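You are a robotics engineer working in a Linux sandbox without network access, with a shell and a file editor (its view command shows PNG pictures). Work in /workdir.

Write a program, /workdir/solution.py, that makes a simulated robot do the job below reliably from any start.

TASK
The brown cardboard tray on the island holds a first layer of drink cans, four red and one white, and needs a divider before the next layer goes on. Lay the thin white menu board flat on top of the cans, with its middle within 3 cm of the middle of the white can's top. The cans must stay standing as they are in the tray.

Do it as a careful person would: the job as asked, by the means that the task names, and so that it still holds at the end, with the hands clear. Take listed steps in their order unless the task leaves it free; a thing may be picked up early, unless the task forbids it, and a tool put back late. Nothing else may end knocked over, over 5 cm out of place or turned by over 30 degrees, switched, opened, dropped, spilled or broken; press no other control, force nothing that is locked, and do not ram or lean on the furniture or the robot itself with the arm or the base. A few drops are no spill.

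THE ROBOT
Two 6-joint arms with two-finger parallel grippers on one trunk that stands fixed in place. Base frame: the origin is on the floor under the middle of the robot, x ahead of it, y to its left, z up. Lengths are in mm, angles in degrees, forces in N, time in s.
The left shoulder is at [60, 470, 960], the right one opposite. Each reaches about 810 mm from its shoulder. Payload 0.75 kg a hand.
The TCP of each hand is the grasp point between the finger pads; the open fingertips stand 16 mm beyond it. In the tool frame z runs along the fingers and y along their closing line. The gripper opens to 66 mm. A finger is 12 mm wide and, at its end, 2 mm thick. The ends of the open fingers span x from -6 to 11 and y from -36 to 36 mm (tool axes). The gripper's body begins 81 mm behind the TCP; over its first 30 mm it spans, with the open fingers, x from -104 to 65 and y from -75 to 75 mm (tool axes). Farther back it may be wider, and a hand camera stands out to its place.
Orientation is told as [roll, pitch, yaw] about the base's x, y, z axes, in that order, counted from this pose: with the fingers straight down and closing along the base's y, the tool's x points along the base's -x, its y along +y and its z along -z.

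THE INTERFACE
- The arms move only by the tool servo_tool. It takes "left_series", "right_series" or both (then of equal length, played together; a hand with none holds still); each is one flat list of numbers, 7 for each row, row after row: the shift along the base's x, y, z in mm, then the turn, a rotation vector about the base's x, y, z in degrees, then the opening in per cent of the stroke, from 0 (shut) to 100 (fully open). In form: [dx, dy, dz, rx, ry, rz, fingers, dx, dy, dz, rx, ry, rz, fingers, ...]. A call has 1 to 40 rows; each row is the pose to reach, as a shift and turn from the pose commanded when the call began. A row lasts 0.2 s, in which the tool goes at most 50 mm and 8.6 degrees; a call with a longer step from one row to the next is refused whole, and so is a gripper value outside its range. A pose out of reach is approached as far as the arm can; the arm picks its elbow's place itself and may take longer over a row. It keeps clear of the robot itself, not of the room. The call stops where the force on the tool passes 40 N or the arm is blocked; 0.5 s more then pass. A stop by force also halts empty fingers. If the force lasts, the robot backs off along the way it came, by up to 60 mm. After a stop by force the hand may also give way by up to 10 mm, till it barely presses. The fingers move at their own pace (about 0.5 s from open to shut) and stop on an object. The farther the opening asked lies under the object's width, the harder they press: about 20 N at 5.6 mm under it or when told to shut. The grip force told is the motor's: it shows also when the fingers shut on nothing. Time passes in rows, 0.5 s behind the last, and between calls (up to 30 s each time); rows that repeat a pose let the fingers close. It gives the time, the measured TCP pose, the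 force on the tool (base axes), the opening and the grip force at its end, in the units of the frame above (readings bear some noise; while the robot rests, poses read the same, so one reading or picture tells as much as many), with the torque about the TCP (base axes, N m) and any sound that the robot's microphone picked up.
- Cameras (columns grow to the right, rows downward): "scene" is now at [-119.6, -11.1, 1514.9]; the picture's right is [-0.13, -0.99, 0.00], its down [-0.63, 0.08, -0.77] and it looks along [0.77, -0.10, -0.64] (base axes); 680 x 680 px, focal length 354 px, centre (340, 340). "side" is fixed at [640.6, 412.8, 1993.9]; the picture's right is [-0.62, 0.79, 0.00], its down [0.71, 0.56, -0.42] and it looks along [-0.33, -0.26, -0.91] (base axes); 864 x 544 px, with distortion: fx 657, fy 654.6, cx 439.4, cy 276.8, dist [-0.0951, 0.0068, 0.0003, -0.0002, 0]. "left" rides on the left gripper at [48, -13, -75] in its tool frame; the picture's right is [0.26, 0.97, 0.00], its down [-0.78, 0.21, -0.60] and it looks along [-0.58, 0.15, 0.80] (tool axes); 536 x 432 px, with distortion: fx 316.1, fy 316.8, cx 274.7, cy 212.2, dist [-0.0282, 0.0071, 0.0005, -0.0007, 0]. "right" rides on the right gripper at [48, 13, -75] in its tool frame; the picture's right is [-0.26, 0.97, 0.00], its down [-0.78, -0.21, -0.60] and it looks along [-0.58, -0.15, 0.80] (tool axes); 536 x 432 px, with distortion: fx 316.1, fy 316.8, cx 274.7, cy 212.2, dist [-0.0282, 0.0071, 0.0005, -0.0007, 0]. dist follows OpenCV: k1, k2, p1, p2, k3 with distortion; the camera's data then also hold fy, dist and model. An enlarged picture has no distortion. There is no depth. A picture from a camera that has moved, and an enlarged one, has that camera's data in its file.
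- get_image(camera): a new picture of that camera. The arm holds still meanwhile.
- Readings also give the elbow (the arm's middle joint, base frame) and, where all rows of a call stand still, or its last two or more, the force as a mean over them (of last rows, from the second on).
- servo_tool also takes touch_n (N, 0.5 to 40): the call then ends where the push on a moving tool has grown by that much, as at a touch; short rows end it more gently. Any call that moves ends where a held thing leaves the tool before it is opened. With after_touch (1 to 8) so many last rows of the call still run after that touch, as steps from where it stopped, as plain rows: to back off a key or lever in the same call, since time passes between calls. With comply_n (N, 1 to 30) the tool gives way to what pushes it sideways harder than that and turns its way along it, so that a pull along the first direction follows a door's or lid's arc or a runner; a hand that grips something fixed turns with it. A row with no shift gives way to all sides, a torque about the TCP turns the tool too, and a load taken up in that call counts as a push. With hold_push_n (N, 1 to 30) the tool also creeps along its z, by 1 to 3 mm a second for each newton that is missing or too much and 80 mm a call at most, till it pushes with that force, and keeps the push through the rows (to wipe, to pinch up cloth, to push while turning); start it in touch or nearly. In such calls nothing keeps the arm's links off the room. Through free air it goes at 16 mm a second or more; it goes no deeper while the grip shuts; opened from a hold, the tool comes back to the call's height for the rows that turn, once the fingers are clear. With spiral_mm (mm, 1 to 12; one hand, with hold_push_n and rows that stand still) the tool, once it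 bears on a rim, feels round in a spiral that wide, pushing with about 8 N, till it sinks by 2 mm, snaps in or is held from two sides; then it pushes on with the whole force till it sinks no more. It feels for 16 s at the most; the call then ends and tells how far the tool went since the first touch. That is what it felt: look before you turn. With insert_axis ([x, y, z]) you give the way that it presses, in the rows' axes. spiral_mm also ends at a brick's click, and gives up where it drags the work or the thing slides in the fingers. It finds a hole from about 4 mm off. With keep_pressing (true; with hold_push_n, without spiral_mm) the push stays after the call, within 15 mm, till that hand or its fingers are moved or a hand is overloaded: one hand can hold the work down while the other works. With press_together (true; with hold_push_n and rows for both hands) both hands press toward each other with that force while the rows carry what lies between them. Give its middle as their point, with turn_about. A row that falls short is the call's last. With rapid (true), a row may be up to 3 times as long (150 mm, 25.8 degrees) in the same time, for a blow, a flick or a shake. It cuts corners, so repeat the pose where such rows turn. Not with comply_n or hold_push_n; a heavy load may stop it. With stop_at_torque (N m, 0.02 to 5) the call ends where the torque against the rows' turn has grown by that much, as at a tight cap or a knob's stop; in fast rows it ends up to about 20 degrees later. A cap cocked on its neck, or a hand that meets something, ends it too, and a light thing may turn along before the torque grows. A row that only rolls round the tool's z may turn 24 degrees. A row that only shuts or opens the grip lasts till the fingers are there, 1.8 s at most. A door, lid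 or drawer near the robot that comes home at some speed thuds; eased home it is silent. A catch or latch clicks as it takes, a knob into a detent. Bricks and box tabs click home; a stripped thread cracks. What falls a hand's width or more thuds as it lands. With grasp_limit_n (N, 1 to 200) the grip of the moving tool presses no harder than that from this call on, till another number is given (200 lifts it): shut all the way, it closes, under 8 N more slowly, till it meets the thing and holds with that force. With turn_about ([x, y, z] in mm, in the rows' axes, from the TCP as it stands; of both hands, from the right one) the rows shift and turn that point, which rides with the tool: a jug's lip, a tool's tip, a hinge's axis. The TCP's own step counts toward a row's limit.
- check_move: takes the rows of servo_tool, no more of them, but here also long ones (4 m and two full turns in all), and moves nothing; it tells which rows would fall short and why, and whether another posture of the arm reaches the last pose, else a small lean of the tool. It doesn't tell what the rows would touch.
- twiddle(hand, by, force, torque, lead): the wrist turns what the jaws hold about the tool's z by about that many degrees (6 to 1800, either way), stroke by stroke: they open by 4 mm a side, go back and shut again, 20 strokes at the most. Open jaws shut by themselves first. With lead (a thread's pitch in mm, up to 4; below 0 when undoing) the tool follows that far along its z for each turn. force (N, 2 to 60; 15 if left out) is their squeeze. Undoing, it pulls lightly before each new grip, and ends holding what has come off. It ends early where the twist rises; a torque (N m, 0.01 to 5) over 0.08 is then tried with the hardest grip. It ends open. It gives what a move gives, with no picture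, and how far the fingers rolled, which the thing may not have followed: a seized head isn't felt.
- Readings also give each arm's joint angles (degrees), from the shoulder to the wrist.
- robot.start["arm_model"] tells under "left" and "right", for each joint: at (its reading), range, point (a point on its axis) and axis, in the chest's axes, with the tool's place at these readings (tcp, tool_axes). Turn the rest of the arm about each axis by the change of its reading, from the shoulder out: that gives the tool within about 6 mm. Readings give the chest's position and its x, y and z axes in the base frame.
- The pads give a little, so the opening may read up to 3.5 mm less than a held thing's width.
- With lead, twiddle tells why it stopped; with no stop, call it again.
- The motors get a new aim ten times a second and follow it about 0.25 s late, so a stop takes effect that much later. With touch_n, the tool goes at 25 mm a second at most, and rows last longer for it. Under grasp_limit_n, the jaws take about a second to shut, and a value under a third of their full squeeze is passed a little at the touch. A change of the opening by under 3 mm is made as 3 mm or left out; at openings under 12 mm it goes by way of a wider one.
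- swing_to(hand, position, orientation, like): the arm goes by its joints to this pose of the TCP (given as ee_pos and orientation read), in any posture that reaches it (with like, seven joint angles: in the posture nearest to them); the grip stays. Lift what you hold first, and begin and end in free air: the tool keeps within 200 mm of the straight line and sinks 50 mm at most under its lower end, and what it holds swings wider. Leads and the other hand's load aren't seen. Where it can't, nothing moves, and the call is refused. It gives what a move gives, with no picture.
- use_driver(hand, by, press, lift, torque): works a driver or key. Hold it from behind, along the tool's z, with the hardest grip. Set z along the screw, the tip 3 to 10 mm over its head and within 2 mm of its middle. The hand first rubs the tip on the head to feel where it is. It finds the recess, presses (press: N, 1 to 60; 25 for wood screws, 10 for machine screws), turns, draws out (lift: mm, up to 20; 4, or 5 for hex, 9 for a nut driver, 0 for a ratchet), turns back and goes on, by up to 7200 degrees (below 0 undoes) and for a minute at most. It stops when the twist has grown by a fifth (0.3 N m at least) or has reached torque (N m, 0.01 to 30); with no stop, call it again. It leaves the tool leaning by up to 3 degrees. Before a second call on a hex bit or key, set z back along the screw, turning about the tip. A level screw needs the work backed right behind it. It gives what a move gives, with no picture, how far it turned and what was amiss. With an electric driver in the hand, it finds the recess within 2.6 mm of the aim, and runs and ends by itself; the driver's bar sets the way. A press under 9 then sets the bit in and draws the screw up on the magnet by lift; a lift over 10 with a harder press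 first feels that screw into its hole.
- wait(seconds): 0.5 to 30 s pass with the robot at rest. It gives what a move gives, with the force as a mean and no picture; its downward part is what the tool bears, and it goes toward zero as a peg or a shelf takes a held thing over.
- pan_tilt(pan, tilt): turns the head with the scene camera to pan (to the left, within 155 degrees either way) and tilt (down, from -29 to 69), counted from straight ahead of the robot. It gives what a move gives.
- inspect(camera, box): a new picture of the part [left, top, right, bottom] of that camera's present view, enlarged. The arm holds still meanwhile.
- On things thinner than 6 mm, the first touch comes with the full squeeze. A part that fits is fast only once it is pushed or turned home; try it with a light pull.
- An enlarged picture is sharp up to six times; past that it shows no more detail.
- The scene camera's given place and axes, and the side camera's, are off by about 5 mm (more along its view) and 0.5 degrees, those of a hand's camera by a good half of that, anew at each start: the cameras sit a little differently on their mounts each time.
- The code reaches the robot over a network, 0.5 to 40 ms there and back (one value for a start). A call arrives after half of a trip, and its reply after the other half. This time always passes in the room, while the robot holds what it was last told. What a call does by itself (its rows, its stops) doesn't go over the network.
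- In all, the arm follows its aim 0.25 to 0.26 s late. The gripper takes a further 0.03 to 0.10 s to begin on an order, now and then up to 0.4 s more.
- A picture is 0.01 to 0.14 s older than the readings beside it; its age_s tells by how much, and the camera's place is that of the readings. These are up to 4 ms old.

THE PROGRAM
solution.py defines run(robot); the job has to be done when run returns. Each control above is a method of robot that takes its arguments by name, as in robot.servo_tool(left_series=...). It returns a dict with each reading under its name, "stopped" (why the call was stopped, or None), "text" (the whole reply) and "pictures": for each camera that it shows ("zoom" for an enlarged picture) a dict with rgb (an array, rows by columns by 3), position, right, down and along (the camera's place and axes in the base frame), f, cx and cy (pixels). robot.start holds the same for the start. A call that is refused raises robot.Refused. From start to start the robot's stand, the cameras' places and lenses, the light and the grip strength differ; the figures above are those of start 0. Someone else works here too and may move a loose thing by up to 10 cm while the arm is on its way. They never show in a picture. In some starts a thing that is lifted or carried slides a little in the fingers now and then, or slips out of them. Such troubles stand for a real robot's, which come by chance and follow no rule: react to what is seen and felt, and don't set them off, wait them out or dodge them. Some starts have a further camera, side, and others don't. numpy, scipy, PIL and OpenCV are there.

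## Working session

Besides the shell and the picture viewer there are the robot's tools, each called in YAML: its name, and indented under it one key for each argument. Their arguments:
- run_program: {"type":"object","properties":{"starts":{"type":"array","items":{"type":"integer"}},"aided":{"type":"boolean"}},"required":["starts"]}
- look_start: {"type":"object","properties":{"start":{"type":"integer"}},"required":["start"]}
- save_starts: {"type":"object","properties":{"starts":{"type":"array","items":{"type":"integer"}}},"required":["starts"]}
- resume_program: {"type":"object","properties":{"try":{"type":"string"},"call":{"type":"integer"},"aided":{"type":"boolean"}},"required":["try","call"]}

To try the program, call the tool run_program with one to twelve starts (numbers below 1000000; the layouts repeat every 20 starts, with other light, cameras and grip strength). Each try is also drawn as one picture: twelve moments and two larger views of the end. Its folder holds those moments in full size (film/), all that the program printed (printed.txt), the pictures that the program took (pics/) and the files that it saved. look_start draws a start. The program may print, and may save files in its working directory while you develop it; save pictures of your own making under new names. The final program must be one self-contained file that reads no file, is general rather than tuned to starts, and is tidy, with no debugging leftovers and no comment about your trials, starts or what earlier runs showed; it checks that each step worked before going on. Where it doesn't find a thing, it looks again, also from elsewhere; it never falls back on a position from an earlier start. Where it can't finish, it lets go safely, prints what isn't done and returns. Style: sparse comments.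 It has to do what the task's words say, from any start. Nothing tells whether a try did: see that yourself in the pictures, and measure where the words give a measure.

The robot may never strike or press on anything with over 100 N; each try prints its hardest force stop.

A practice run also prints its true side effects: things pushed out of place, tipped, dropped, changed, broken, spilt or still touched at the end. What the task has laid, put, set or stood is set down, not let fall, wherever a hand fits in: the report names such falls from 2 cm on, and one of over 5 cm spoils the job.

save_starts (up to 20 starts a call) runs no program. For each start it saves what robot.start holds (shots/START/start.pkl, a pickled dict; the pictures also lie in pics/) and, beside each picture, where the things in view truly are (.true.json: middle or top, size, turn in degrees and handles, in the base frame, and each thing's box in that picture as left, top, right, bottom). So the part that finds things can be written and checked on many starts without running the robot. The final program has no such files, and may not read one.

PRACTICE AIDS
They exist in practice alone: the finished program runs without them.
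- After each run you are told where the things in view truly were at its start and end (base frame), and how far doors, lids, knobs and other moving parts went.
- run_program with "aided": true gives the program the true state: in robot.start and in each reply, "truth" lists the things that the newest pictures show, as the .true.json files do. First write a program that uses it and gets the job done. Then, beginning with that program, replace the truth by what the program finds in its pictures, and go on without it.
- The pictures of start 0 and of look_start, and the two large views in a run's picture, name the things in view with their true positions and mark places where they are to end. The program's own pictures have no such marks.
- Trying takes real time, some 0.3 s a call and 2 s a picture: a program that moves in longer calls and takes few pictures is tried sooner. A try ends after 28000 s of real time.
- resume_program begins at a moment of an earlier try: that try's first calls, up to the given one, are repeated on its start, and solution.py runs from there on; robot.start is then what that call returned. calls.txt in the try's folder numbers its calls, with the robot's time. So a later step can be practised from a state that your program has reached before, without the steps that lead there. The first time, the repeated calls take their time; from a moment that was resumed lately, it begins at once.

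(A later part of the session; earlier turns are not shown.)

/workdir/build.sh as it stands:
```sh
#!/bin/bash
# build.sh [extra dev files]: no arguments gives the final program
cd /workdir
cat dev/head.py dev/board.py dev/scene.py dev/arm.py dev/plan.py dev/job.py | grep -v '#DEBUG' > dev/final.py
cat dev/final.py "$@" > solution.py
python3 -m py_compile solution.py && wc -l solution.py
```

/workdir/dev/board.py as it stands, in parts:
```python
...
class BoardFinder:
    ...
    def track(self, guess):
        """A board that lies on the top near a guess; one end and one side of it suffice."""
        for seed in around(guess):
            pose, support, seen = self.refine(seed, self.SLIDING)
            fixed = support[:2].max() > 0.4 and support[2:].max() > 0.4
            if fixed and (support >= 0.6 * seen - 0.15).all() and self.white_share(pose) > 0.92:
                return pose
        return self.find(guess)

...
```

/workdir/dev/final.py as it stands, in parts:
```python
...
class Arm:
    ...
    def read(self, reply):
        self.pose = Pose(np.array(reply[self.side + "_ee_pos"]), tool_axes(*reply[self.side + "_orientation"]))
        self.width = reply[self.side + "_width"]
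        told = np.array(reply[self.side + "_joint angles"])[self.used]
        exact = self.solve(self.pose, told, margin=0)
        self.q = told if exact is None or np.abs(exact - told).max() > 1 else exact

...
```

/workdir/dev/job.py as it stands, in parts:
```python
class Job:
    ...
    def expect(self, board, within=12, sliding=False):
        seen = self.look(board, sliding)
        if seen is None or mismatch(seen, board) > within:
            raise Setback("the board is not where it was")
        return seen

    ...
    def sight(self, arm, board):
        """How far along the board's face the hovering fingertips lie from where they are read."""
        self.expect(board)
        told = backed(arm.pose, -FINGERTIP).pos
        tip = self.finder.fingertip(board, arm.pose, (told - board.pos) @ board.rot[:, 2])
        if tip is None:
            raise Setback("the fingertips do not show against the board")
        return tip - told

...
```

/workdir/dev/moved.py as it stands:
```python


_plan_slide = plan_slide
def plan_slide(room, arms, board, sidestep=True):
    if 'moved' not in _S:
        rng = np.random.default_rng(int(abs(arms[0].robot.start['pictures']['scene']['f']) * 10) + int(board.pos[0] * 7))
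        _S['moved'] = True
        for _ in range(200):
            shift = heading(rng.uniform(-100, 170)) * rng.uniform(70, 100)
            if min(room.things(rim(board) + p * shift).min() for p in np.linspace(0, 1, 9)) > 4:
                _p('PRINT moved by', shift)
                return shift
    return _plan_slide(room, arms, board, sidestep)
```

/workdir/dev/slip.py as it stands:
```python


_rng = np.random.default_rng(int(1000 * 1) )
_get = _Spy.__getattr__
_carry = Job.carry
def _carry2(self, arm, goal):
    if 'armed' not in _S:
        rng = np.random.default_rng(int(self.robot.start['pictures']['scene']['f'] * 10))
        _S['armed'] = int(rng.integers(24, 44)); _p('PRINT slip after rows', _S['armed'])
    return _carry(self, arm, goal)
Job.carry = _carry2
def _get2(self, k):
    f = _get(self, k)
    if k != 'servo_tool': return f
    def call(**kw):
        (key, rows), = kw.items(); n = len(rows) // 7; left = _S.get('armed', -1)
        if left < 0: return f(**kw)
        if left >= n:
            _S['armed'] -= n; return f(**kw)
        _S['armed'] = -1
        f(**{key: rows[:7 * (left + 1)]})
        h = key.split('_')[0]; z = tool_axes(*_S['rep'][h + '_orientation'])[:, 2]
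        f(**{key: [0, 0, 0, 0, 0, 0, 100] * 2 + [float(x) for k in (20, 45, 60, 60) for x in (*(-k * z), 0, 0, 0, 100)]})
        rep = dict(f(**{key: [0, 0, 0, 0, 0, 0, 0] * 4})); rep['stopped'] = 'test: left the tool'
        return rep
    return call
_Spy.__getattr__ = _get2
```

View /workdir/pics/a.png

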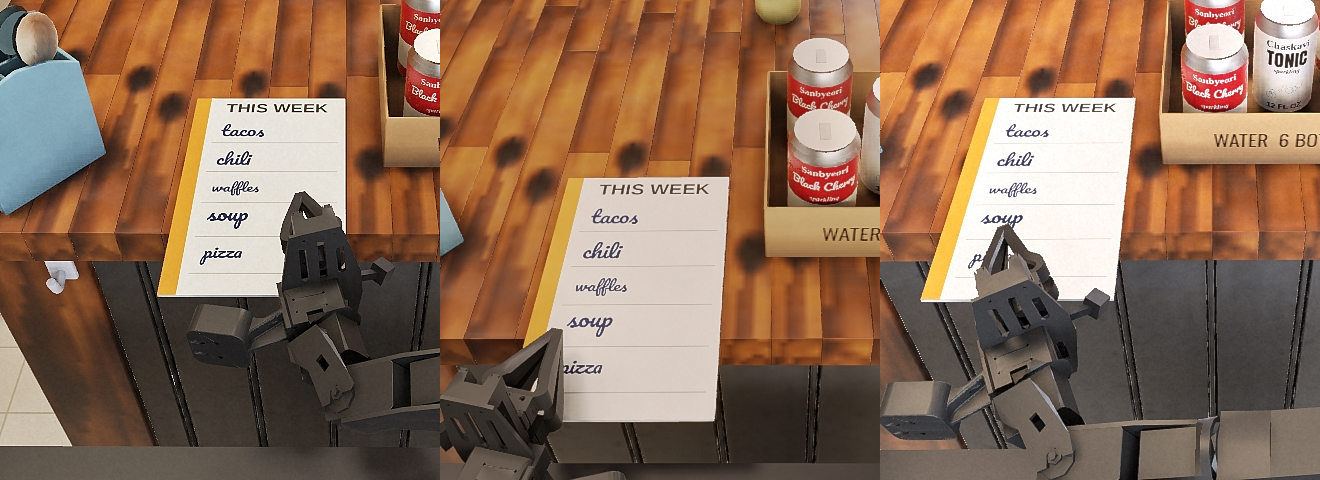

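```bash
cd /workdir && python3 - <<'E'
s=open('dev/job.py').read()
s=s.replace('sliding','resting')
a='''        self.expect(board)
        told ='''
assert s.count(a)==1
s=s.replace(a,'''        self.expect(board, resting=True)
        told =''')
open('dev/job.py','w').write(s)
s=open('dev/board.py').read()
a='"""A board that lies on the top near a guess; one end and one side of it suffice."""'
assert a in s
open('dev/board.py','w').write(s.replace(a,'"""A board at rest near a guess; one end and one side of it suffice."""'))
s=open('dev/slip.py').read()
open('dev/slip.py','w').write(s.replace('rng.integers(24, 44)','rng.integers(18, 36)'))
E
./build.sh dev/debug.py dev/moved.py dev/slip.py
```

```text
1166 solution.py
```

run_program:
  starts: [51,52,53,54,56,60,61,62]
  aided: true

```text
start 51: the program ran to its end; ended at 153 s after 100 calls; force stops 0; side effects: none; picture: runs/020_start51/film.png
truly, at the start (base frame, mm): magnetic menu board middle [460.0, 130.0, 922.0], turned -90.0 degrees; soda can middle [440.0, -120.0, 985.0], turned -90.0 degrees; soda can middle [385.0, -45.0, 985.0], turned -90.0 degrees; soda can middle [385.0, -195.0, 985.0], turned -90.0 degrees; spoon middle [344.0, 335.0, 1021.0], turned -132.0 degrees; cardboard tray middle [440.0, -120.0, 955.0], turned -90.0 degrees; spoon middle [353.0, 345.0, 1020.0], turned -132.0 degrees; soda can middle [495.0, -45.0, 985.0], turned -90.0 degrees; soda can middle [495.0, -195.0, 985.0], turned -90.0 degrees; spoon middle [384.0, 380.0, 1015.0], turned -132.0 degrees; spoon middle [389.0, 385.0, 1016.0], turned -132.0 degrees; fork middle [322.0, 395.0, 1015.0], turned 48.0 degrees; fork middle [325.0, 399.0, 1015.0], turned 48.0 degrees; cutlery caddy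 middle [355.0, 390.0, 994.0], turned -42.0 degrees
truly, at the end (base frame, mm): magnetic menu board middle [437.0, -117.0, 1048.0], turned -89.0 degrees; soda can middle [440.0, -120.0, 985.0], turned -90.0 degrees; fork middle [358.0, 436.0, 1019.0], turned 48.0 degrees; fork middle [325.0, 399.0, 1015.0], turned 48.0 degrees; fork middle [322.0, 395.0, 1015.0], turned 48.0 degrees; spoon middle [353.0, 345.0, 1020.0], turned -132.0 degrees; spoon middle [344.0, 335.0, 1021.0], turned -132.0 degrees; spoon middle [389.0, 385.0, 1016.0], turned -132.0 degrees; spoon middle [384.0, 380.0, 1015.0], turned -132.0 degrees; cutlery caddy middle [355.0, 390.0, 994.0], turned -42.0 degrees; soda can middle [385.0, -195.0, 985.0], turned -90.0 degrees; soda can middle [495.0, -195.0, 985.0], turned -90.0 degrees
Looking again: the left arm was stopped: test: left the tool.
The board lies flat on the cans, 3 mm from the white can's middle.

start 52: the program ran to its end; ended at 149 s after 98 calls; force stops 0; side effects: none; picture: runs/020_start52/film.png
truly, at the start (base frame, mm): magnetic menu board middle [510.0, 180.0, 922.0], turned -90.0 degrees; soda can middle [490.0, -70.0, 985.0], turned -90.0 degrees; spoon middle [394.0, 385.0, 1021.0], turned -132.0 degrees; spoon middle [402.0, 395.0, 1020.0], turned -132.0 degrees; soda can middle [435.0, 5.0, 985.0], turned -90.0 degrees; spoon middle [434.0, 430.0, 1015.0], turned -132.0 degrees; spoon middle [439.0, 435.0, 1016.0], turned -132.0 degrees; fork middle [372.0, 445.0, 1015.0], turned 48.0 degrees; fork middle [375.0, 449.0, 1015.0], turned 48.0 degrees; cutlery caddy middle [405.0, 440.0, 994.0], turned -42.0 degrees; soda can middle [545.0, 5.0, 985.0], turned -90.0 degrees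; fork middle [408.0, 486.0, 1020.0], turned 48.0 degrees; fork middle [416.0, 494.0, 1020.0], turned 47.0 degrees; cardboard tray middle [490.0, -70.0, 955.0], turned -90.0 degrees; soda can middle [435.0, -145.0, 985.0], turned -90.0 degrees; soda can middle [545.0, -145.0, 985.0], turned -90.0 degrees
truly, at the end (base frame, mm): magnetic menu board middle [492.0, -68.0, 1048.0], turned -92.0 degrees; soda can middle [490.0, -70.0, 985.0], turned -90.0 degrees; fork middle [372.0, 445.0, 1015.0], turned 48.0 degrees; fork middle [375.0, 449.0, 1015.0], turned 48.0 degrees; spoon middle [394.0, 385.0, 1021.0], turned -132.0 degrees; spoon middle [402.0, 395.0, 1020.0], turned -132.0 degrees; fork middle [408.0, 486.0, 1019.0], turned 48.0 degrees; fork middle [416.0, 494.0, 1020.0], turned 47.0 degrees; spoon middle [434.0, 430.0, 1015.0], turned -132.0 degrees; spoon middle [439.0, 435.0, 1016.0], turned -132.0 degrees; cutlery caddy middle [405.0, 440.0, 994.0], turned -42.0 degrees
truly, parts that move: island top near drawer slides from 0 (shut) to 390 (open) mm: 0 at the start, 0 to 0 on the way, 0 at the end
Looking again: the left arm was stopped: test: left the tool.
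The board lies flat on the cans, 3 mm from the white can's middle.

start 53: the program ran to its end; ended at 184 s after 129 calls; force stops 0; side effects: none; picture: runs/020_start53/film.png
truly, at the start (base frame, mm): magnetic menu board middle [460.0, 130.0, 922.0], turned -90.0 degrees; soda can middle [440.0, -120.0, 985.0], turned -90.0 degrees; soda can middle [385.0, -45.0, 985.0], turned -90.0 degrees; soda can middle [385.0, -195.0, 985.0], turned -90.0 degrees; spoon middle [344.0, 335.0, 1021.0], turned -132.0 degrees; spoon middle [353.0, 345.0, 1020.0], turned -132.0 degrees; cardboard tray middle [440.0, -120.0, 955.0], turned -90.0 degrees; soda can middle [495.0, -45.0, 985.0], turned -90.0 degrees; soda can middle [495.0, -195.0, 985.0], turned -90.0 degrees; spoon middle [384.0, 380.0, 1015.0], turned -132.0 degrees; spoon middle [389.0, 385.0, 1016.0], turned -132.0 degrees; fork middle [322.0, 395.0, 1015.0], turned 48.0 degrees; fork middle [325.0, 399.0, 1015.0], turned 48.0 degrees; cutlery caddy middle [355.0, 390.0, 994.0], turned -42.0 degrees; fork middle [358.0, 436.0, 1020.0], turned 48.0 degrees; fork middle [366.0, 444.0, 1020.0], turned 47.0 degrees
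truly, at the end (base frame, mm): magnetic menu board middle [439.0, -119.0, 1048.0], turned -105.0 degrees; soda can middle [440.0, -120.0, 985.0], turned -90.0 degrees; fork middle [358.0, 436.0, 1020.0], turned 48.0 degrees; fork middle [325.0, 399.0, 1015.0], turned 48.0 degrees; fork middle [322.0, 395.0, 1015.0], turned 48.0 degrees; fork middle [366.0, 444.0, 1020.0], turned 47.0 degrees; spoon middle [353.0, 345.0, 1020.0], turned -132.0 degrees; spoon middle [344.0, 335.0, 1021.0], turned -132.0 degrees; spoon middle [389.0, 385.0, 1016.0], turned -132.0 degrees; spoon middle [384.0, 380.0, 1015.0], turned -132.0 degrees; cutlery caddy middle [355.0, 390.0, 994.0], turned -42.0 degrees; soda can middle [385.0, -195.0, 985.0], turned -90.0 degrees
Looking again: the left arm was stopped: test: left the tool.
The board lies flat on the cans, 2 mm from the white can's middle.

start 54: the program ran to its end; ended at 155 s after 96 calls; force stops 0; side effects: none; picture: runs/020_start54/film.png
truly, at the start (base frame, mm): magnetic menu board middle [460.0, 130.0, 922.0], turned -90.0 degrees; soda can middle [440.0, -120.0, 985.0], turned -90.0 degrees; soda can middle [385.0, -45.0, 985.0], turned -90.0 degrees; soda can middle [385.0, -195.0, 985.0], turned -90.0 degrees; spoon middle [344.0, 335.0, 1021.0], turned -132.0 degrees; spoon middle [352.0, 345.0, 1020.0], turned -132.0 degrees; cardboard tray middle [440.0, -120.0, 955.0], turned -90.0 degrees; soda can middle [495.0, -45.0, 985.0], turned -90.0 degrees; soda can middle [495.0, -195.0, 985.0], turned -90.0 degrees; spoon middle [384.0, 380.0, 1015.0], turned -132.0 degrees; spoon middle [389.0, 385.0, 1016.0], turned -132.0 degrees; fork middle [322.0, 395.0, 1015.0], turned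 48.0 degrees; fork middle [325.0, 399.0, 1015.0], turned 48.0 degrees; cutlery caddy middle [355.0, 390.0, 994.0], turned -42.0 degrees; fork middle [358.0, 436.0, 1020.0], turned 48.0 degrees; fork middle [366.0, 444.0, 1020.0], turned 47.0 degrees
truly, at the end (base frame, mm): magnetic menu board middle [439.0, -118.0, 1048.0], turned -104.0 degrees; soda can middle [440.0, -120.0, 985.0], turned -90.0 degrees; fork middle [325.0, 399.0, 1015.0], turned 48.0 degrees; fork middle [322.0, 395.0, 1015.0], turned 48.0 degrees; fork middle [358.0, 436.0, 1019.0], turned 48.0 degrees; fork middle [366.0, 444.0, 1020.0], turned 47.0 degrees; spoon middle [352.0, 345.0, 1020.0], turned -132.0 degrees; spoon middle [344.0, 335.0, 1021.0], turned -132.0 degrees; spoon middle [389.0, 385.0, 1016.0], turned -132.0 degrees; spoon middle [384.0, 380.0, 1015.0], turned -132.0 degrees; cutlery caddy middle [355.0, 390.0, 994.0], turned -42.0 degrees; soda can middle [385.0, -195.0, 985.0], turned -90.0 degrees
Looking again: the left arm was stopped: test: left the tool.
The board lies flat on the cans, 3 mm from the white can's middle.

start 56: the program ran to its end; ended at 162 s after 103 calls; force stops 0; side effects: none; picture: runs/020_start56/film.png
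truly, at the start (base frame, mm): magnetic menu board middle [460.0, 130.0, 922.0], turned -90.0 degrees; soda can middle [440.0, -120.0, 985.0], turned -90.0 degrees; soda can middle [385.0, -195.0, 985.0], turned -90.0 degrees; soda can middle [385.0, -45.0, 985.0], turned -90.0 degrees; spoon middle [344.0, 335.0, 1021.0], turned -132.0 degrees; spoon middle [352.0, 345.0, 1020.0], turned -132.0 degrees; cardboard tray middle [440.0, -120.0, 955.0], turned -90.0 degrees; soda can middle [495.0, -195.0, 985.0], turned -90.0 degrees; spoon middle [384.0, 380.0, 1015.0], turned -132.0 degrees; soda can middle [495.0, -45.0, 985.0], turned -90.0 degrees; spoon middle [389.0, 385.0, 1016.0], turned -132.0 degrees; fork middle [322.0, 395.0, 1015.0], turned 48.0 degrees; fork middle [325.0, 399.0, 1015.0], turned 48.0 degrees; cutlery caddy middle [355.0, 390.0, 994.0], turned -42.0 degrees; fork middle [358.0, 436.0, 1020.0], turned 48.0 degrees; fork middle [366.0, 444.0, 1020.0], turned 47.0 degrees
truly, at the end (base frame, mm): magnetic menu board middle [441.0, -116.0, 1048.0], turned -88.0 degrees; soda can middle [440.0, -120.0, 985.0], turned -90.0 degrees; fork middle [325.0, 399.0, 1015.0], turned 48.0 degrees; fork middle [322.0, 395.0, 1015.0], turned 48.0 degrees; fork middle [358.0, 436.0, 1019.0], turned 48.0 degrees; fork middle [366.0, 444.0, 1020.0], turned 47.0 degrees; spoon middle [352.0, 345.0, 1020.0], turned -132.0 degrees; spoon middle [344.0, 335.0, 1021.0], turned -132.0 degrees; spoon middle [389.0, 385.0, 1016.0], turned -132.0 degrees; spoon middle [384.0, 380.0, 1015.0], turned -132.0 degrees; cutlery caddy middle [355.0, 390.0, 994.0], turned -42.0 degrees; soda can middle [385.0, -195.0, 985.0], turned -90.0 degrees
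Looking again: the left arm was stopped: test: left the tool.
The board lies flat on the cans, 4 mm from the white can's middle.

start 60: the program ran to its end; ended at 153 s after 107 calls; force stops 0; side effects: none; picture: runs/020_start60/film.png
truly, at the start (base frame, mm): magnetic menu board middle [560.0, 80.0, 922.0], turned -90.0 degrees; soda can middle [540.0, -170.0, 985.0], turned -90.0 degrees; fork middle [425.0, 349.0, 1015.0], turned 48.0 degrees; fork middle [422.0, 345.0, 1015.0], turned 48.0 degrees; fork middle [458.0, 386.0, 1020.0], turned 48.0 degrees; fork middle [466.0, 394.0, 1020.0], turned 47.0 degrees; soda can middle [485.0, -245.0, 985.0], turned -90.0 degrees; soda can middle [485.0, -95.0, 985.0], turned -90.0 degrees; spoon middle [452.0, 295.0, 1020.0], turned -132.0 degrees; spoon middle [444.0, 285.0, 1021.0], turned -132.0 degrees; spoon middle [489.0, 335.0, 1016.0], turned -132.0 degrees; spoon middle [484.0, 330.0, 1015.0], turned -132.0 degrees; cutlery caddy middle [455.0, 340.0, 994.0], turned -42.0 degrees; cardboard tray middle [540.0, -170.0, 955.0], turned -90.0 degrees; soda can middle [595.0, -245.0, 985.0], turned -90.0 degrees; soda can middle [595.0, -95.0, 985.0], turned -90.0 degrees
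truly, at the end (base frame, mm): magnetic menu board middle [536.0, -162.0, 1048.0], turned -92.0 degrees; soda can middle [540.0, -170.0, 985.0], turned -90.0 degrees; fork middle [422.0, 345.0, 1015.0], turned 48.0 degrees; fork middle [425.0, 349.0, 1015.0], turned 48.0 degrees; fork middle [458.0, 386.0, 1019.0], turned 48.0 degrees; fork middle [466.0, 394.0, 1020.0], turned 47.0 degrees; spoon middle [444.0, 285.0, 1021.0], turned -132.0 degrees; spoon middle [452.0, 295.0, 1020.0], turned -132.0 degrees; spoon middle [484.0, 330.0, 1015.0], turned -132.0 degrees; spoon middle [489.0, 335.0, 1016.0], turned -132.0 degrees; cutlery caddy middle [455.0, 340.0, 994.0], turned -42.0 degrees; soda can middle [485.0, -245.0, 985.0], turned -90.0 degrees
Looking again: the right arm was stopped: test: left the tool.
The board lies flat on the cans, 7 mm from the white can's middle.

start 61: the program ran to its end; ended at 266 s after 173 calls; force stops 0; side effects: none; picture: runs/020_start61/film.png
truly, at the start (base frame, mm): magnetic menu board middle [560.0, 180.0, 922.0], turned -90.0 degrees; soda can middle [540.0, -70.0, 985.0], turned -90.0 degrees; spoon middle [444.0, 385.0, 1021.0], turned -132.0 degrees; soda can middle [485.0, -145.0, 985.0], turned -90.0 degrees; spoon middle [452.0, 395.0, 1020.0], turned -132.0 degrees; soda can middle [485.0, 5.0, 985.0], turned -90.0 degrees; fork middle [422.0, 445.0, 1015.0], turned 48.0 degrees; spoon middle [484.0, 430.0, 1015.0], turned -132.0 degrees; fork middle [425.0, 449.0, 1015.0], turned 48.0 degrees; spoon middle [489.0, 435.0, 1016.0], turned -132.0 degrees; cardboard tray middle [540.0, -70.0, 955.0], turned -90.0 degrees; cutlery caddy middle [455.0, 440.0, 994.0], turned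 -42.0 degrees; soda can middle [595.0, -145.0, 985.0], turned -90.0 degrees; fork middle [458.0, 486.0, 1020.0], turned 48.0 degrees; soda can middle [595.0, 5.0, 985.0], turned -90.0 degrees; fork middle [466.0, 494.0, 1020.0], turned 47.0 degrees
truly, at the end (base frame, mm): magnetic menu board middle [540.0, -68.0, 1048.0], turned -86.0 degrees; soda can middle [540.0, -70.0, 985.0], turned -90.0 degrees; fork middle [422.0, 445.0, 1015.0], turned 48.0 degrees; fork middle [425.0, 449.0, 1015.0], turned 48.0 degrees; spoon middle [444.0, 385.0, 1021.0], turned -132.0 degrees; spoon middle [452.0, 395.0, 1020.0], turned -132.0 degrees; fork middle [458.0, 486.0, 1019.0], turned 48.0 degrees; fork middle [466.0, 494.0, 1020.0], turned 47.0 degrees; spoon middle [484.0, 430.0, 1015.0], turned -132.0 degrees; spoon middle [489.0, 435.0, 1016.0], turned -132.0 degrees; cutlery caddy middle [455.0, 440.0, 994.0], turned -42.0 degrees
truly, parts that move: island top near drawer slides from 0 (shut) to 390 (open) mm: 0 at the start, 0 to 0 on the way, 0 at the end
Looking again: the board is not where it was.
Looking again: the board is not where it was.
Looking again: the board is not where it was.
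Looking again: the left arm was stopped: test: left the tool.
Looking again: the board is not where it was.
The board lies flat on the cans, 2 mm from the white can's middle.

start 62: the program ran to its end; ended at 176 s after 127 calls; force stops 0; side effects: none; picture: runs/020_start62/film.png
truly, at the start (base frame, mm): magnetic menu board middle [510.0, 180.0, 922.0], turned -90.0 degrees; soda can middle [490.0, -70.0, 985.0], turned -90.0 degrees; spoon middle [394.0, 385.0, 1021.0], turned -132.0 degrees; spoon middle [402.0, 395.0, 1020.0], turned -132.0 degrees; spoon middle [434.0, 430.0, 1015.0], turned -132.0 degrees; fork middle [372.0, 445.0, 1015.0], turned 48.0 degrees; soda can middle [435.0, 5.0, 985.0], turned -90.0 degrees; spoon middle [439.0, 435.0, 1016.0], turned -132.0 degrees; fork middle [375.0, 449.0, 1015.0], turned 48.0 degrees; cutlery caddy middle [405.0, 440.0, 994.0], turned -42.0 degrees; fork middle [408.0, 486.0, 1020.0], turned 48.0 degrees; fork middle [416.0, 494.0, 1020.0], turned 47.0 degrees; soda can middle [545.0, 5.0, 985.0], turned -90.0 degrees; soda can middle [435.0, -145.0, 985.0], turned -90.0 degrees; cardboard tray middle [490.0, -70.0, 955.0], turned -90.0 degrees; soda can middle [545.0, -145.0, 985.0], turned -90.0 degrees
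truly, at the end (base frame, mm): magnetic menu board middle [490.0, -68.0, 1048.0], turned -94.0 degrees; soda can middle [490.0, -70.0, 985.0], turned -90.0 degrees; fork middle [372.0, 445.0, 1015.0], turned 48.0 degrees; fork middle [375.0, 449.0, 1015.0], turned 48.0 degrees; spoon middle [394.0, 385.0, 1021.0], turned -132.0 degrees; spoon middle [402.0, 395.0, 1020.0], turned -132.0 degrees; fork middle [408.0, 486.0, 1019.0], turned 48.0 degrees; fork middle [416.0, 494.0, 1020.0], turned 47.0 degrees; spoon middle [434.0, 430.0, 1015.0], turned -132.0 degrees; spoon middle [439.0, 435.0, 1016.0], turned -132.0 degrees; cutlery caddy middle [405.0, 440.0, 994.0], turned -42.0 degrees
truly, parts that move: island top near drawer slides from 0 (shut) to 390 (open) mm: 0 at the start, 0 to 0 on the way, 0 at the end
Looking again: the left arm was stopped: test: left the tool.
The board lies flat on the cans, 2 mm from the white can's middle.
```

```bash
cd /workdir && ls && cat build.sh && ls runs | tail -30
```

```text
__pycache__
build.sh
dev
dev_bak1
dev_bak2
exp.py
final_v1.py
geo.py
kin.py
lib.py
mont.py
pics
rs.py
runs
shots
solution.py
st.py
start0
summ.py
#!/bin/bash
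# build.sh [extra dev files]: no arguments gives the final program
cd /workdir
cat dev/head.py dev/board.py dev/scene.py dev/arm.py dev/plan.py dev/job.py | grep -v '#DEBUG' > dev/final.py
cat dev/final.py "$@" > solution.py
python3 -m py_compile solution.py && wc -l solution.py
016_start48
016_start49
016_start50
017_start133588
017_start14203
017_start271829
017_start29944
017_start414210
017_start45125
017_start577211
017_start68306
017_start731
017_start8862
017_start90417
017_start999992
018_start133588
019_start133588
019_start21
019_start26
019_start36
019_start43
019_start46
020_start51
020_start52
020_start53
020_start54
020_start56
020_start60
020_start61
020_start62
```

```bash
cd /workdir && cat dev/job.py
```

```text
class Job:
    def __init__(self, robot):
        self.robot = robot
        self.arms = [Arm(robot, side) for side in ("left", "right")]
        self.gaze = self.wide = self.view = self.finder = None
        self.room = self.labels = self.board = self.grip = self.pinch = None

    def aim(self, gaze):
        if gaze != self.gaze:
            self.robot.pan_tilt(pan=gaze[0], tilt=gaze[1])
            self.gaze = gaze
        self.wide = View(self.robot.get_image(camera="scene")["pictures"]["scene"])

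    def window(self, guess):
        """The middle of the head's picture, shifted as far as it takes to hold the board."""
        middle, half = self.wide.centre, 0.44 * self.wide.f
        if guess is not None:
            outline = self.wide.project(rim(guess).reshape(-1, 3))
            middle = np.clip(middle, outline.max(axis=0) - 0.9 * half, outline.min(axis=0) + 0.9 * half)
        middle = np.clip(middle, half + 1, np.array(self.wide.rgb.shape[1::-1]) - half - 1)
        return [int(x) + side * int(half) for side in (-1, 1) for x in middle]

    def look(self, guess=None, resting=False):
        self.view = View(self.robot.inspect(camera="scene", box=self.window(guess))["pictures"]["zoom"])
        self.finder = BoardFinder(self.view)
        board = self.finder.track(guess) if resting else self.finder.find(guess)
        if board is not None:
            self.board = board
        return board

    def note_cans(self):
        cans = find_cans(self.view, self.room.table)
        if cans is not None:
            self.room.set_cans(cans)
            self.labels = self.view, cv2.dilate(redness(self.view.smooth).astype(np.float32), disc(13))
        return cans is not None

    def cans_stayed(self):
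        """Whether all the red that shows about the tray lies where the labels were before."""
        before, labels = self.labels
        red = opened(redness(self.view.smooth), 5)
        points = self.view.on_level(np.argwhere(red)[:, ::-1], self.room.table + CAN_TOP - 40)
        points = points[apart(points, self.room.cans[0]) < 260]
        strays = np.sum(sample(labels, before.project(points[None])) < 0.5) if len(points) else 0
        return strays < 0.0003 * self.view.f ** 2

    def survey(self):
        """Finds the board, the edge and the cans, turning the head until they all show."""
        for gaze in [self.gaze or GAZES[0]] + GAZES:
            self.aim(gaze)
            missing, board = "the menu board", self.look(self.board)
            if board is None:
                continue
            if self.room is None or self.room.cans is None:
                missing, table = "the island's edge", board.pos[2] - BOARD[2]
                edge = find_edge(self.view, table, board.pos) if tilt(board) < 4 else None
                if edge is None:
                    continue
                self.room = Room(table, *edge)
            missing = "the five cans"
            if self.note_cans() or self.labels and self.cans_stayed():
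                self.room.set_clutter(find_clutter(self.wide, self.room.table, self.finder.tint(board)), board)
                return board
        raise Impasse(f"{missing} cannot be found")

    def park(self):
        """Takes both hands up and out of the picture."""
        for arm in self.arms:
            if np.abs(arm.q - arm.PARKED).max() < 6:
                continue
            way = self.room and self.room.tray and plan_way(self.room, arm, arm.PARKED, self.board)
            if not way:
                raised = arm.solve(shifted(arm.pose, lack(arm.pose.pos[2], 1195) * UP), arm.q)
                raised = arm.q if raised is None else raised
                way = arm.arc(arm.q, raised) + arm.arc(raised, arm.PARKED)
            arm.follow(way)

    def expect(self, board, within=12, resting=False):
        seen = self.look(board, resting)
        if seen is None or mismatch(seen, board) > within:
            raise Setback("the board is not where it was")
        return seen

    def touch_down(self, arm, hand):
        """Lowers the fingertips until they stall on the board and bear on it."""
        arm.move(shifted(hand, 22 * UP), step=8)
        stalls = 0
        while stalls < 2:
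            height = arm.pose.pos[2]
            if height < hand.pos[2] - 30:
                raise Setback("the fingers did not meet the board")
            arm.nudge(-6 * UP, step=3)
            stalls = stalls + 1 if arm.pose.pos[2] > height - 2.5 else 0

    def slide(self, board):
        shift = plan_slide(self.room, self.arms, board) if self.room.on_table(board) else None
        useful = shift is not None and np.linalg.norm(shift) > 3
        plan = useful and plan_press(self.room, self.arms, board, shift, self.view)
        if not plan:
            raise Impasse("the board lies where the hands can neither take it nor slide it")
        arm, way, hand, share = plan
        goal = board.pos + share * shift
        arm.tried.append(hand)
        arm.opening = SHUT
        arm.follow(way)
        self.expect(board, resting=True)
        try:
            self.touch_down(arm, hand)
            board = self.expect(board, within=20, resting=True)
            for _ in range(3):
                rest, start = (goal - board.pos) * [1, 1, 0], board
                if np.linalg.norm(rest) < 5:
                    break
                arm.nudge(rest, step=9)
                board = self.look(shifted(board, rest), resting=True)
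                if board is None or apart(board.pos, start.pos + rest) > 15:
                    raise Setback("the board did not follow the fingers")
        finally:
            arm.nudge(65 * UP, step=10)

    def let_go(self, arm):
        """Opens the fingers and draws them straight off the board, at the height at which they held it."""
        start, normal = arm.pose, self.board.rot[:, 2]
        if arm.opening == SHUT:
            arm.fingers(RELEASE)
        if box_distance(start.pos, self.board, BOARD) < 45:
            ahead = start.rot[:, 2] - normal * (start.rot[:, 2] @ normal)
            for back in (0, 15, 35, 60, STAND_OFF):
                if np.linalg.norm(start.pos - back * ahead - arm.pose.pos) > 5:
                    arm.move(shifted(start, -back * ahead), step=8)

    def sight(self, arm, board):
        """How far along the board's face the hovering fingertips lie from where they are read."""
        self.expect(board, resting=True)
        told = backed(arm.pose, -FINGERTIP).pos
        tip = self.finder.fingertip(board, arm.pose, (told - board.pos) @ board.rot[:, 2])
        if tip is None:
            raise Setback("the fingertips do not show against the board")
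        return tip - told

    def line_up(self, arm, way, hand, board):
        """Brings the open fingers before the board's rim and gives the pose that they are to pinch at."""
        arm.tried.append(hand)
        arm.opening = SHUT
        arm.follow(way)
        aim = shifted(hand, 3 * board.rot[:, 2] - self.sight(arm, board))
        arm.move(shifted(backed(aim, STAND_OFF), HOVER * board.rot[:, 2]))
        arm.opening = OPEN
        arm.settle(backed(aim, STAND_OFF))
        self.expect(board)
        return aim

    def take(self, arm, aim, wanted, board):
        """Pinches the board, and grips anew where the picture shows the fingertips off the wanted spot."""
        for tries_left in (2, 1, 0):
            arm.settle(aim)
            arm.fingers(SHUT)
            board = self.look(board)
            tip = None if board is None else self.finder.fingertip(board, arm.pose)
            if tip is None:
                break
            if arm.holds() and apart(tip, wanted) < (14 if tries_left else 25):
                self.grip = compose(invert(arm.pose), board)
                self.pinch = place(invert(board), tip - FINGERTIP * arm.pose.rot[:, 2]) * [1, 1, 0]
                return
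            if tries_left:
                aim = Pose(arm.pose.pos + wanted - tip + 3 * UP, aim.rot)
                arm.fingers(OPEN)
        raise Setback("the fingers got no good hold of the board")

    def held(self, arm):
        """The held board's pose as seen, which also renews the grip."""
        expected = self.board = compose(arm.pose, self.grip)
        board = self.look(expected) or expected
        if not arm.holds() or np.linalg.norm(place(board, self.pinch) - place(expected, self.pinch)) > 50:
            raise Setback("the board slipped out of the fingers")
        self.grip = compose(invert(arm.pose), board)
        return board

    def bring(self, arm, goal, step=12):
        arm.move(compose(goal, invert(self.grip)), step)
        return self.held(arm)

    def carry(self, arm, goal):
        """Raises the board over the cans' height, levels it and takes it across to above a goal."""
        board = self.board
        height = max(self.room.table + CAN_TOP + 55, board.pos[2])
        if board.pos[2] < height - 10:
            arm.nudge(30 * UP, step=8)
            board = self.held(arm)
            board = self.bring(arm, flat([*board.pos[:2], height], bearing(board.rot[:, 0])))
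        return self.bring(arm, shifted(goal, (height - goal.pos[2]) * UP))

    def lower(self, arm, goal):
        """Brings the board level over a goal, close above it, and then down on it."""
        for gap in (32, 14):
            above = shifted(goal, gap * UP)
            for _ in range(4):
                board = self.bring(arm, above, step=6)
                error = board.pos - above.pos
                if apart(error, 0) < 6 and abs(error[2]) < gap / 2 and tilt(board) < 1.2:
                    break
        if apart(board.pos, goal.pos) > 20 or tilt(board) > 5:
            raise Setback("the board cannot be held level over its place")
        stalls = 0
        for _ in range(10):
            height = arm.pose.pos[2]
            arm.nudge(-4.5 * UP, step=2.5)
            stalls = stalls + 1 if arm.pose.pos[2] > height - 2 else 0
            gap = self.held(arm).pos[2] - goal.pos[2]
            if gap < 1 or stalls and gap < 9 or stalls == 2:
                return
        raise Setback("the board does not come down")

    def lay(self, arm):
        for _ in range(3):
            cans = self.room.cans
            berth = plan_berth(self.room, arm, self.grip, self.pinch, bearing(self.board.rot[:, 0]))
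            if berth is None:
                raise Setback("the cans are out of reach with this grip")
            goal, aside = flat(cans[0] + BOARD[2] * UP, berth[1]), self.board
            self.carry(arm, goal)
            if self.cans_stayed():
                return self.lower(arm, goal)
            self.carry(arm, aside)
            if not self.note_cans():
                break
        raise Setback("the cans are not where they were")

    def transfer(self, arm, way, hand, board):
        aim = self.line_up(arm, way, hand, board)
        try:
            self.take(arm, aim, backed(hand, -FINGERTIP).pos + 3 * board.rot[:, 2], board)
            try:
                self.lay(arm)
            except (Setback, self.robot.Refused):
                arm.fingers(SHUT)
                if arm.holds():
                    self.held(arm)
                    home = flat(board.pos, bearing(board.rot[:, 0]))
                    self.carry(arm, home)
                    self.lower(arm, home)
                raise
        finally:
            self.let_go(arm)

    def offset(self, board):
        """How far the board's middle is from the white can's; infinite unless it lies flat on the cans."""
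        top = self.room.cans[0]
        return apart(board.pos, top) if tilt(board) < 3 and abs(board.pos[2] - top[2]) < 12 else np.inf

    def work(self):
        for rounds_left in range(11, -1, -1):
            try:
                self.park()
                board = self.survey()
                if self.offset(board) < 20 or not rounds_left:
                    break
                grasp = plan_grasp(self.room, self.arms, board)
                if grasp:
                    self.transfer(*grasp, board)
                elif self.offset(board) < 28:
                    break
                else:
                    self.slide(board)
            except (Setback, self.robot.Refused) as setback:
                print(f"Looking again: {setback}.")
        if self.room is None or self.offset(self.board) > 28:
            raise Impasse("every attempt failed")
        return self.offset(self.board)


def run(robot):
    try:
        print(f"The board lies flat on the cans, {Job(robot).work():.0f} mm from the white can's middle.")
    except Impasse as reason:
        print(f"Not done: the board does not lie centred on the cans, as {reason}.")
```

```bash
cd /workdir && ls runs/020_start61 && cat runs/020_start61/printed.txt && wc runs/020_start61/log.txt && cut -c1-200 runs/020_start61/log.txt | head -150
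```

```text
calls.txt
film
film.png
log.txt
pics
printed.txt
solution.py
Looking again: the board is not where it was.
Looking again: the board is not where it was.
Looking again: the board is not where it was.
Looking again: the left arm was stopped: test: left the tool.
Looking again: the board is not where it was.
The board lies flat on the cans, 2 mm from the white can's middle.
  242  2760 14953 runs/020_start61/log.txt
  0.0 park ()
  4.2    #1 left 18 [ 239.7  485.8 1212.3] F [ 7.1 -0.5 10.4] w 65.9   
  9.0    #2 right 21 [ 240.5 -488.2 1213.7] F [ 8.2  1.5 10.9] w 65.9   
 10.2 look -> <[565.1 185.  930.9] y-0.0 t0.6> 0.2s [([560.0, 180.0, 922.0], 0.0, 0)]
 10.2 find_edge -> ([352.  185.  928.9] [ 1. -0. -0.]) 0.1s 
 10.2 cans True [ 542.   -66.  1054.9]
 10.2 find_clutter -> [15] 0.0s 
 10.2 slide (<[565.1 185.  930.9] y-0.0 t0.6>)
 10.2 PRINT moved by [78.5 41.7  0. ]
 10.2    check every row is in reach
 10.2 plan_press -> (left [25] <[563.2 190.3 946.7] y-3.6 t138.0> 1.0) 0.2s 
 16.6    #7 left 25 [560.  192.9 993.3] F [ 0.2 -1.9  6.3] w 0.0   
 16.6 look -> <[564.8 184.9 930.9] y-0.0 t0.6> 0.1s [([560.0, 180.0, 922.0], 0.0, 0)]
 16.6 touch_down (left <[563.2 190.3 946.7] y-3.6 t138.0>)
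 18.1    #9 left 4 [563.3 190.5 969.2] F [ 1.4 -2.1  5.5] w 0.0   
 19.0    #10 left 2 [563.4 191.  962.4] F [ 1.1 -1.   7. ] w 0.0   
 20.0    #11 left 2 [564.  190.5 956.5] F [ 1.3 -1.1  6.3] w 0.0   
 20.9    #12 left 2 [564.2 190.2 950.7] F [ 1.7 -1.8  6. ] w 0.0   
 22.1    #13 left 3 [563.2 191.6 943.7] F [ 2.  -2.   5.8] w 0.0   
 23.0    #14 left 2 [563.4 191.5 940.7] F [ 1.3 -2.1  8.2] w 0.0   
 23.9    #15 left 2 [565.1 190.8 940.3] F [-1.  -0.6  9.5] w 0.0   
 24.9    #16 left 2 [567.2 189.6 940.1] F [-1.3 -0.6 13.7] w 0.0   
 24.9 look -> <[569.2 182.3 930.9] y-0.1 t0.6> 0.1s [([564.0, 177.0, 922.0], 0.0, 0)]
 27.6    #18 left 10 [639.8 229.6 940. ] F [-14.6   5.    7.2] w 0.0   
 27.6 look -> <[643.1 222.8 930.9] y-0.0 t0.6> 0.1s [([637.0, 217.0, 922.0], 0.0, 0)]
 29.6    #20 left 7 [640.4 235.1 987.2] F [ 1.6 -0.4 -7.3] w 0.0   
 29.6 park ()
 35.5    #21 left 26 [ 242.4  484.2 1225.3] F [ 7.2 -0.6 12.5] w 0.0   
 35.5 look -> <[641.5 227.6 931.7] y1.0 t0.5> 0.1s [([636.0, 222.0, 922.0], 1.0, 0)]
 35.5 cans True [ 542.   -66.  1054.9]
 35.5 find_clutter -> [15] 0.0s 
 35.5 slide (<[641.5 227.6 931.7] y1.0 t0.5>)
 35.5    check every row is in reach
 35.5 plan_slide -> [-226.     1.8    0. ] 0.6s 
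 35.5    check every row is in reach
 35.5 plan_press -> (left [26] <[620.8 227.3 947.6] y2.0 t138.0> 1.0) 0.1s 
 42.5    #26 left 26 [616.4 228.9 996.7] F [-3.1  2.   4.8] w 0.0   
 42.5 look -> <[641.3 227.5 931.7] y1.0 t0.5> 0.1s [([636.0, 222.0, 922.0], 1.0, 0)]
 42.5 touch_down (left <[620.8 227.3 947.6] y2.0 t138.0>)
 44.0    #28 left 4 [621.4 226.4 964.1] F [ 1.8 -1.3  5.8] w 0.0   
 45.2    #29 left 3 [622.6 227.8 958.7] F [ 1.2 -2.5  6.7] w 0.0   
 46.1    #30 left 2 [622.1 228.3 953.3] F [ 1.9 -1.7  6.4] w 0.0   
 47.0    #31 left 2 [621.3 228.8 947.8] F [ 2.1 -2.   6.9] w 0.0   
 48.2    #32 left 3 [621.4 229.2 942.1] F [ 2.6 -0.9  5.8] w 0.0   
 49.3    #33 left 3 [622.3 228.8 939.8] F [ 4.4 -3.4  9.8] w 0.0   
 50.5    #34 left 3 [623.4 228.4 939.9] F [ 6.2 -5.3 13.2] w 0.0   
 50.5 look -> None 0.9s [([639.0, 221.0, 922.0], 1.0, 0)]
 53.4    #36 left 7 [623.3 228.4 992.6] F [ 2.  -0.8 -8.1] w 0.0   
 53.4 PRINT Looking again: the board is not where it was.
 53.4 park ()
 59.2    #37 left 26 [ 241.6  484.5 1223.3] F [ 6.4 -0.8 11.2] w 0.0   
 59.2 look -> <[640.5 228.5 931.9] y1.7 t0.5> 0.2s [([636.0, 224.0, 922.0], 2.0, 0)]
 59.2 cans True [ 542.   -66.  1054.9]
 59.2 find_clutter -> [14] 0.0s 
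 59.2 slide (<[640.5 228.5 931.9] y1.7 t0.5>)
 59.2    check every row is in reach
 59.2 plan_slide -> [-224.     1.8    0. ] 0.6s 
 59.2    check every row is in reach
 59.2 plan_press -> (left [23] <[566.4 229.1 951.4] y179.7 t165.0> 0.8) 0.2s 
 65.8    #42 left 23 [562.  230.9 998.8] F [-19.6   9.1  -4.6] w 0.0   
 65.8 look -> <[640.3 228.4 931.9] y1.7 t0.5> 0.1s [([636.0, 224.0, 922.0], 2.0, 0)]
 65.8 touch_down (left <[566.4 229.1 951.4] y179.7 t165.0>)
 67.3    #44 left 4 [569.  228.6 974.4] F [ 2.7 -2.1  5. ] w 0.0   
 68.5    #45 left 3 [568.3 228.6 964.4] F [ 5.8 -2.2  6.1] w 0.0   
 69.6    #46 left 3 [566.9 229.2 955.5] F [ 7.5 -3.8  5. ] w 0.0   
 70.8    #47 left 3 [566.6 229.1 950.2] F [ 8.1 -4.2  5.3] w 0.0   
 71.7    #48 left 2 [566.2 229.3 944.6] F [ 7.7 -3.5  4.2] w 0.0   
 72.9    #49 left 3 [566.5 229.  941.2] F [12.  -7.  10.1] w 0.0   
 74.0    #50 left 3 [568.4 228.2 941.2] F [ 7.8 -5.4 11.2] w 0.0   
 75.2    #51 left 3 [569.6 227.8 941.1] F [11.1 -6.8 17.7] w 0.0   
 75.2 look -> None 0.9s [([639.0, 222.0, 922.0], 2.0, 0)]
 78.0    #53 left 7 [568.5 229.1 999.7] F [-8.6  2.9 -7.8] w 0.0   
 78.0 PRINT Looking again: the board is not where it was.
 78.0 park ()
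 83.5    #54 left 24 [ 240.6  484.5 1219.1] F [ 6.6  0.4 12.4] w 0.0   
 83.5 look -> <[644.1 227.6 931.6] y1.6 t0.5> 0.2s [([639.0, 222.0, 922.0], 2.0, 0)]
 83.5 cans True [ 542.   -66.  1054.9]
 83.5 find_clutter -> [14] 0.0s 
 83.5 slide (<[644.1 227.6 931.6] y1.6 t0.5>)
 83.5    check every row is in reach
 83.5 plan_slide -> [-227.8    1.8    0. ] 0.6s 
 83.5    check every row is in reach
 83.5 plan_press -> (left [23] <[566.1 228.2 949.5] y-0.2 t150.0> 0.8) 0.3s 
 90.2    #59 left 23 [566.5 228.9 999.7] F [ 1.6 -2.   5.7] w 0.0   
 90.2 look -> <[643.8 227.5 931.6] y1.5 t0.5> 0.1s [([639.0, 222.0, 922.0], 2.0, 0)]
 90.2 touch_down (left <[566.1 228.2 949.5] y-0.2 t150.0>)
 91.7    #61 left 4 [565.6 228.  970. ] F [ 1.3 -1.   5.9] w 0.0   
 92.8    #62 left 3 [564.9 228.4 963.3] F [ 1.5 -1.7  6.7] w 0.0   
 94.0    #63 left 3 [564.3 229.1 956.8] F [ 1.7 -1.5  5.8] w 0.0   
 95.1    #64 left 3 [564.  229.2 951. ] F [ 1.4 -1.8  6.1] w 0.0   
 96.2    #65 left 3 [563.5 229.4 946.4] F [ 1.6 -1.1  6.8] w 0.0   
 97.2    #66 left 2 [564.2 228.7 941.3] F [ 1.4 -2.   7.4] w 0.0   
 98.3    #67 left 3 [566.1 228.5 940.8] F [ 4.2 -3.5 13.2] w 0.0   
 99.3    #68 left 2 [567.7 228.2 940.5] F [ 6.5 -5.6 17.7] w 0.0   
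 99.3 look -> None 1.4s [([642.0, 221.0, 922.0], 2.0, 0)]
102.7    #70 left 7 [566.4 228.9 988.8] F [ 0.9 -0.2 -8.4] w 0.0   
102.7 PRINT Looking again: the board is not where it was.
102.7 park ()
108.1    #71 left 24 [ 241.7  484.9 1225.1] F [ 7.6 -1.1 10.3] w 0.0   
108.1 look -> <[645.5 228.  931.7] y1.8 t0.6> 0.2s [([640.0, 223.0, 922.0], 2.0, 0)]
108.1 cans True [ 542.   -66.  1054.9]
108.1 find_clutter -> [14] 0.0s 
108.1 slide (<[645.5 228.  931.7] y1.8 t0.6>)
108.1    check every row is in reach
108.1 plan_slide -> [-228.9    1.8    0. ] 0.7s 
108.1    check every row is in reach
108.1 plan_press -> (left [25] <[628.1 231.2 949.6] y-22.8 t150.0> 1.0) 0.3s 
115.3    #76 left 25 [626.7 231.8 995.4] F [ 1.5 -0.8  6.5] w 0.0   
115.3 look -> <[645.2 227.9 931.7] y1.7 t0.6> 0.1s [([640.0, 223.0, 922.0], 2.0, 0)]
115.3 touch_down (left <[628.1 231.2 949.6] y-22.8 t150.0>)
116.6    #78 left 3 [626.9 232.8 967.2] F [ 2.6 -0.7  5.3] w 0.0   
117.7    #79 left 3 [627.3 233.  961.4] F [ 2.6 -0.7  5.8] w 0.0   
118.9    #80 left 3 [627.4 233.  955.5] F [ 3.3 -1.1  6.5] w 0.0   
120.0    #81 left 3 [626.  233.4 948.2] F [ 4.  -2.   5.6] w 0.0   
121.2    #82 left 3 [627.2 232.6 944.5] F [ 1.  -0.4  5.7] w 0.0   
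122.3    #83 left 3 [628.3 232.5 942. ] F [ 8.8 -4.  10.5] w 0.0   
123.5    #84 left 3 [629.4 232.  942.1] F [13.6 -5.8 15.2] w 0.0   
124.4    #85 left 2 [629.8 231.8 941.9] F [10.4 -4.4 18.3] w 0.0   
124.4 look -> <[648.  226.5 931.7] y1.8 t0.6> 0.1s [([643.0, 222.0, 922.0], 2.0, 0)]
130.3    #87 left 26 [396.7 236.  942.2] F [10.4 -6.3  3.6] w 0.0   
130.3 look -> <[412.9 230.1 931.7] y1.4 t0.6> 0.1s [([410.0, 226.0, 922.0], 1.0, 0)]
132.4    #89 left 7 [395.1 236.3 999.4] F [ 2.5 -1.3 -8.7] w 0.0   
132.4 park ()
136.8    #90 left 19 [ 240.4  485.5 1216.2] F [ 7.2 -1.3 11.5] w 0.0   
136.8 look -> <[412.2 231.4 930.4] y1.3 t0.6> 0.2s [([408.0, 226.0, 922.0], 1.0, 0)]
136.8 cans True [ 542.   -66.  1054.9]
136.8 find_clutter -> [14] 0.0s 
136.8    check every row is in reach
145.3    #94 left 34 [309.7 214.8 982.6] F [-0.7 -2.   6. ] w 0.0   
145.3 look -> <[412.2 231.3 930.4] y1.3 t0.6> 0.1s [([408.0, 226.0, 922.0], 1.0, 0)]
145.3 fingertip -> [329.2 225.2 982.7] 0.0s 
145.3 sight -> [4.5 4.8 0.1] 0.1s 
147.3    #96 left 7 [224.2 156.2 985.3] F [ 3.  11.2  2.8] w 0.0   
149.1    #97 left 6 [225.  158.3 931.7] F [-0.2  2.7  4.6] w 65.9   
149.1 look -> <[412.2 231.3 930.4] y1.3 t0.5> 0.1s [([408.0, 226.0, 922.0], 1.0, 0)]
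149.1 take (left <[304.4 188.7 932.2] y21.3 t89.4> <[412.2 231.4 930.4] y1.3 t0.6>)
151.6    #99 left 9 [302.9 190.9 929.5] F [ -0.1 -11.8  -9.3] w 65.9   
152.3    #100 left 1 [305.1 189.5 931.5] F [-1.6  0.7 -9.4] w 65.9   
154.3    #101 left 5 [305.2 189.2 932.1] F [-0.6  0.3 -3.6] w 3.2   
154.3 look -> <[411.2 231.2 944. ] y1.6 t1.4> 0.1s [([408.0, 227.0, 935.0], 2.0, 1)]
154.3 fingertip -> [317.5 192.6 946.5] 0.0s 
154.3 PRINT slip after rows 25
154.3 carry (left <[ 542.   -66.  1056.9] y-26.4 t0.0>)
155.8    #103 left 4 [306.  188.3 960. ] F [ 2.7 -8.6 -9.8] w 3.2   
155.8 look -> <[411.7 230.4 972.3] y1.7 t1.6> 0.1s [([409.0, 226.0, 964.0], 2.0, 1)]
158.9    #105 left 12 [ 306.3  183.5 1100.9] F [ 0.2 -0.7 -8.5] w 3.2   
158.9 look -> <[ 409.1  226.7 1113.6] y2.4 t0.7> 0.1s [([407.0, 223.0, 1105.0], 2.0, 0)]
161.7    #107 left 10 [ 359.4   82.1 1096.4] F [-4.4 12.9 -0.6] w 2.9   
164.3    #108 left 6 [ 303.    69.4 1099.6] F [ 0.6 13.2 -0.9] w 65.9   
166.1    #109 left 4 [ 302.9   69.2 1099.6] F [0.6 6.  1.8] w 0.0   
```

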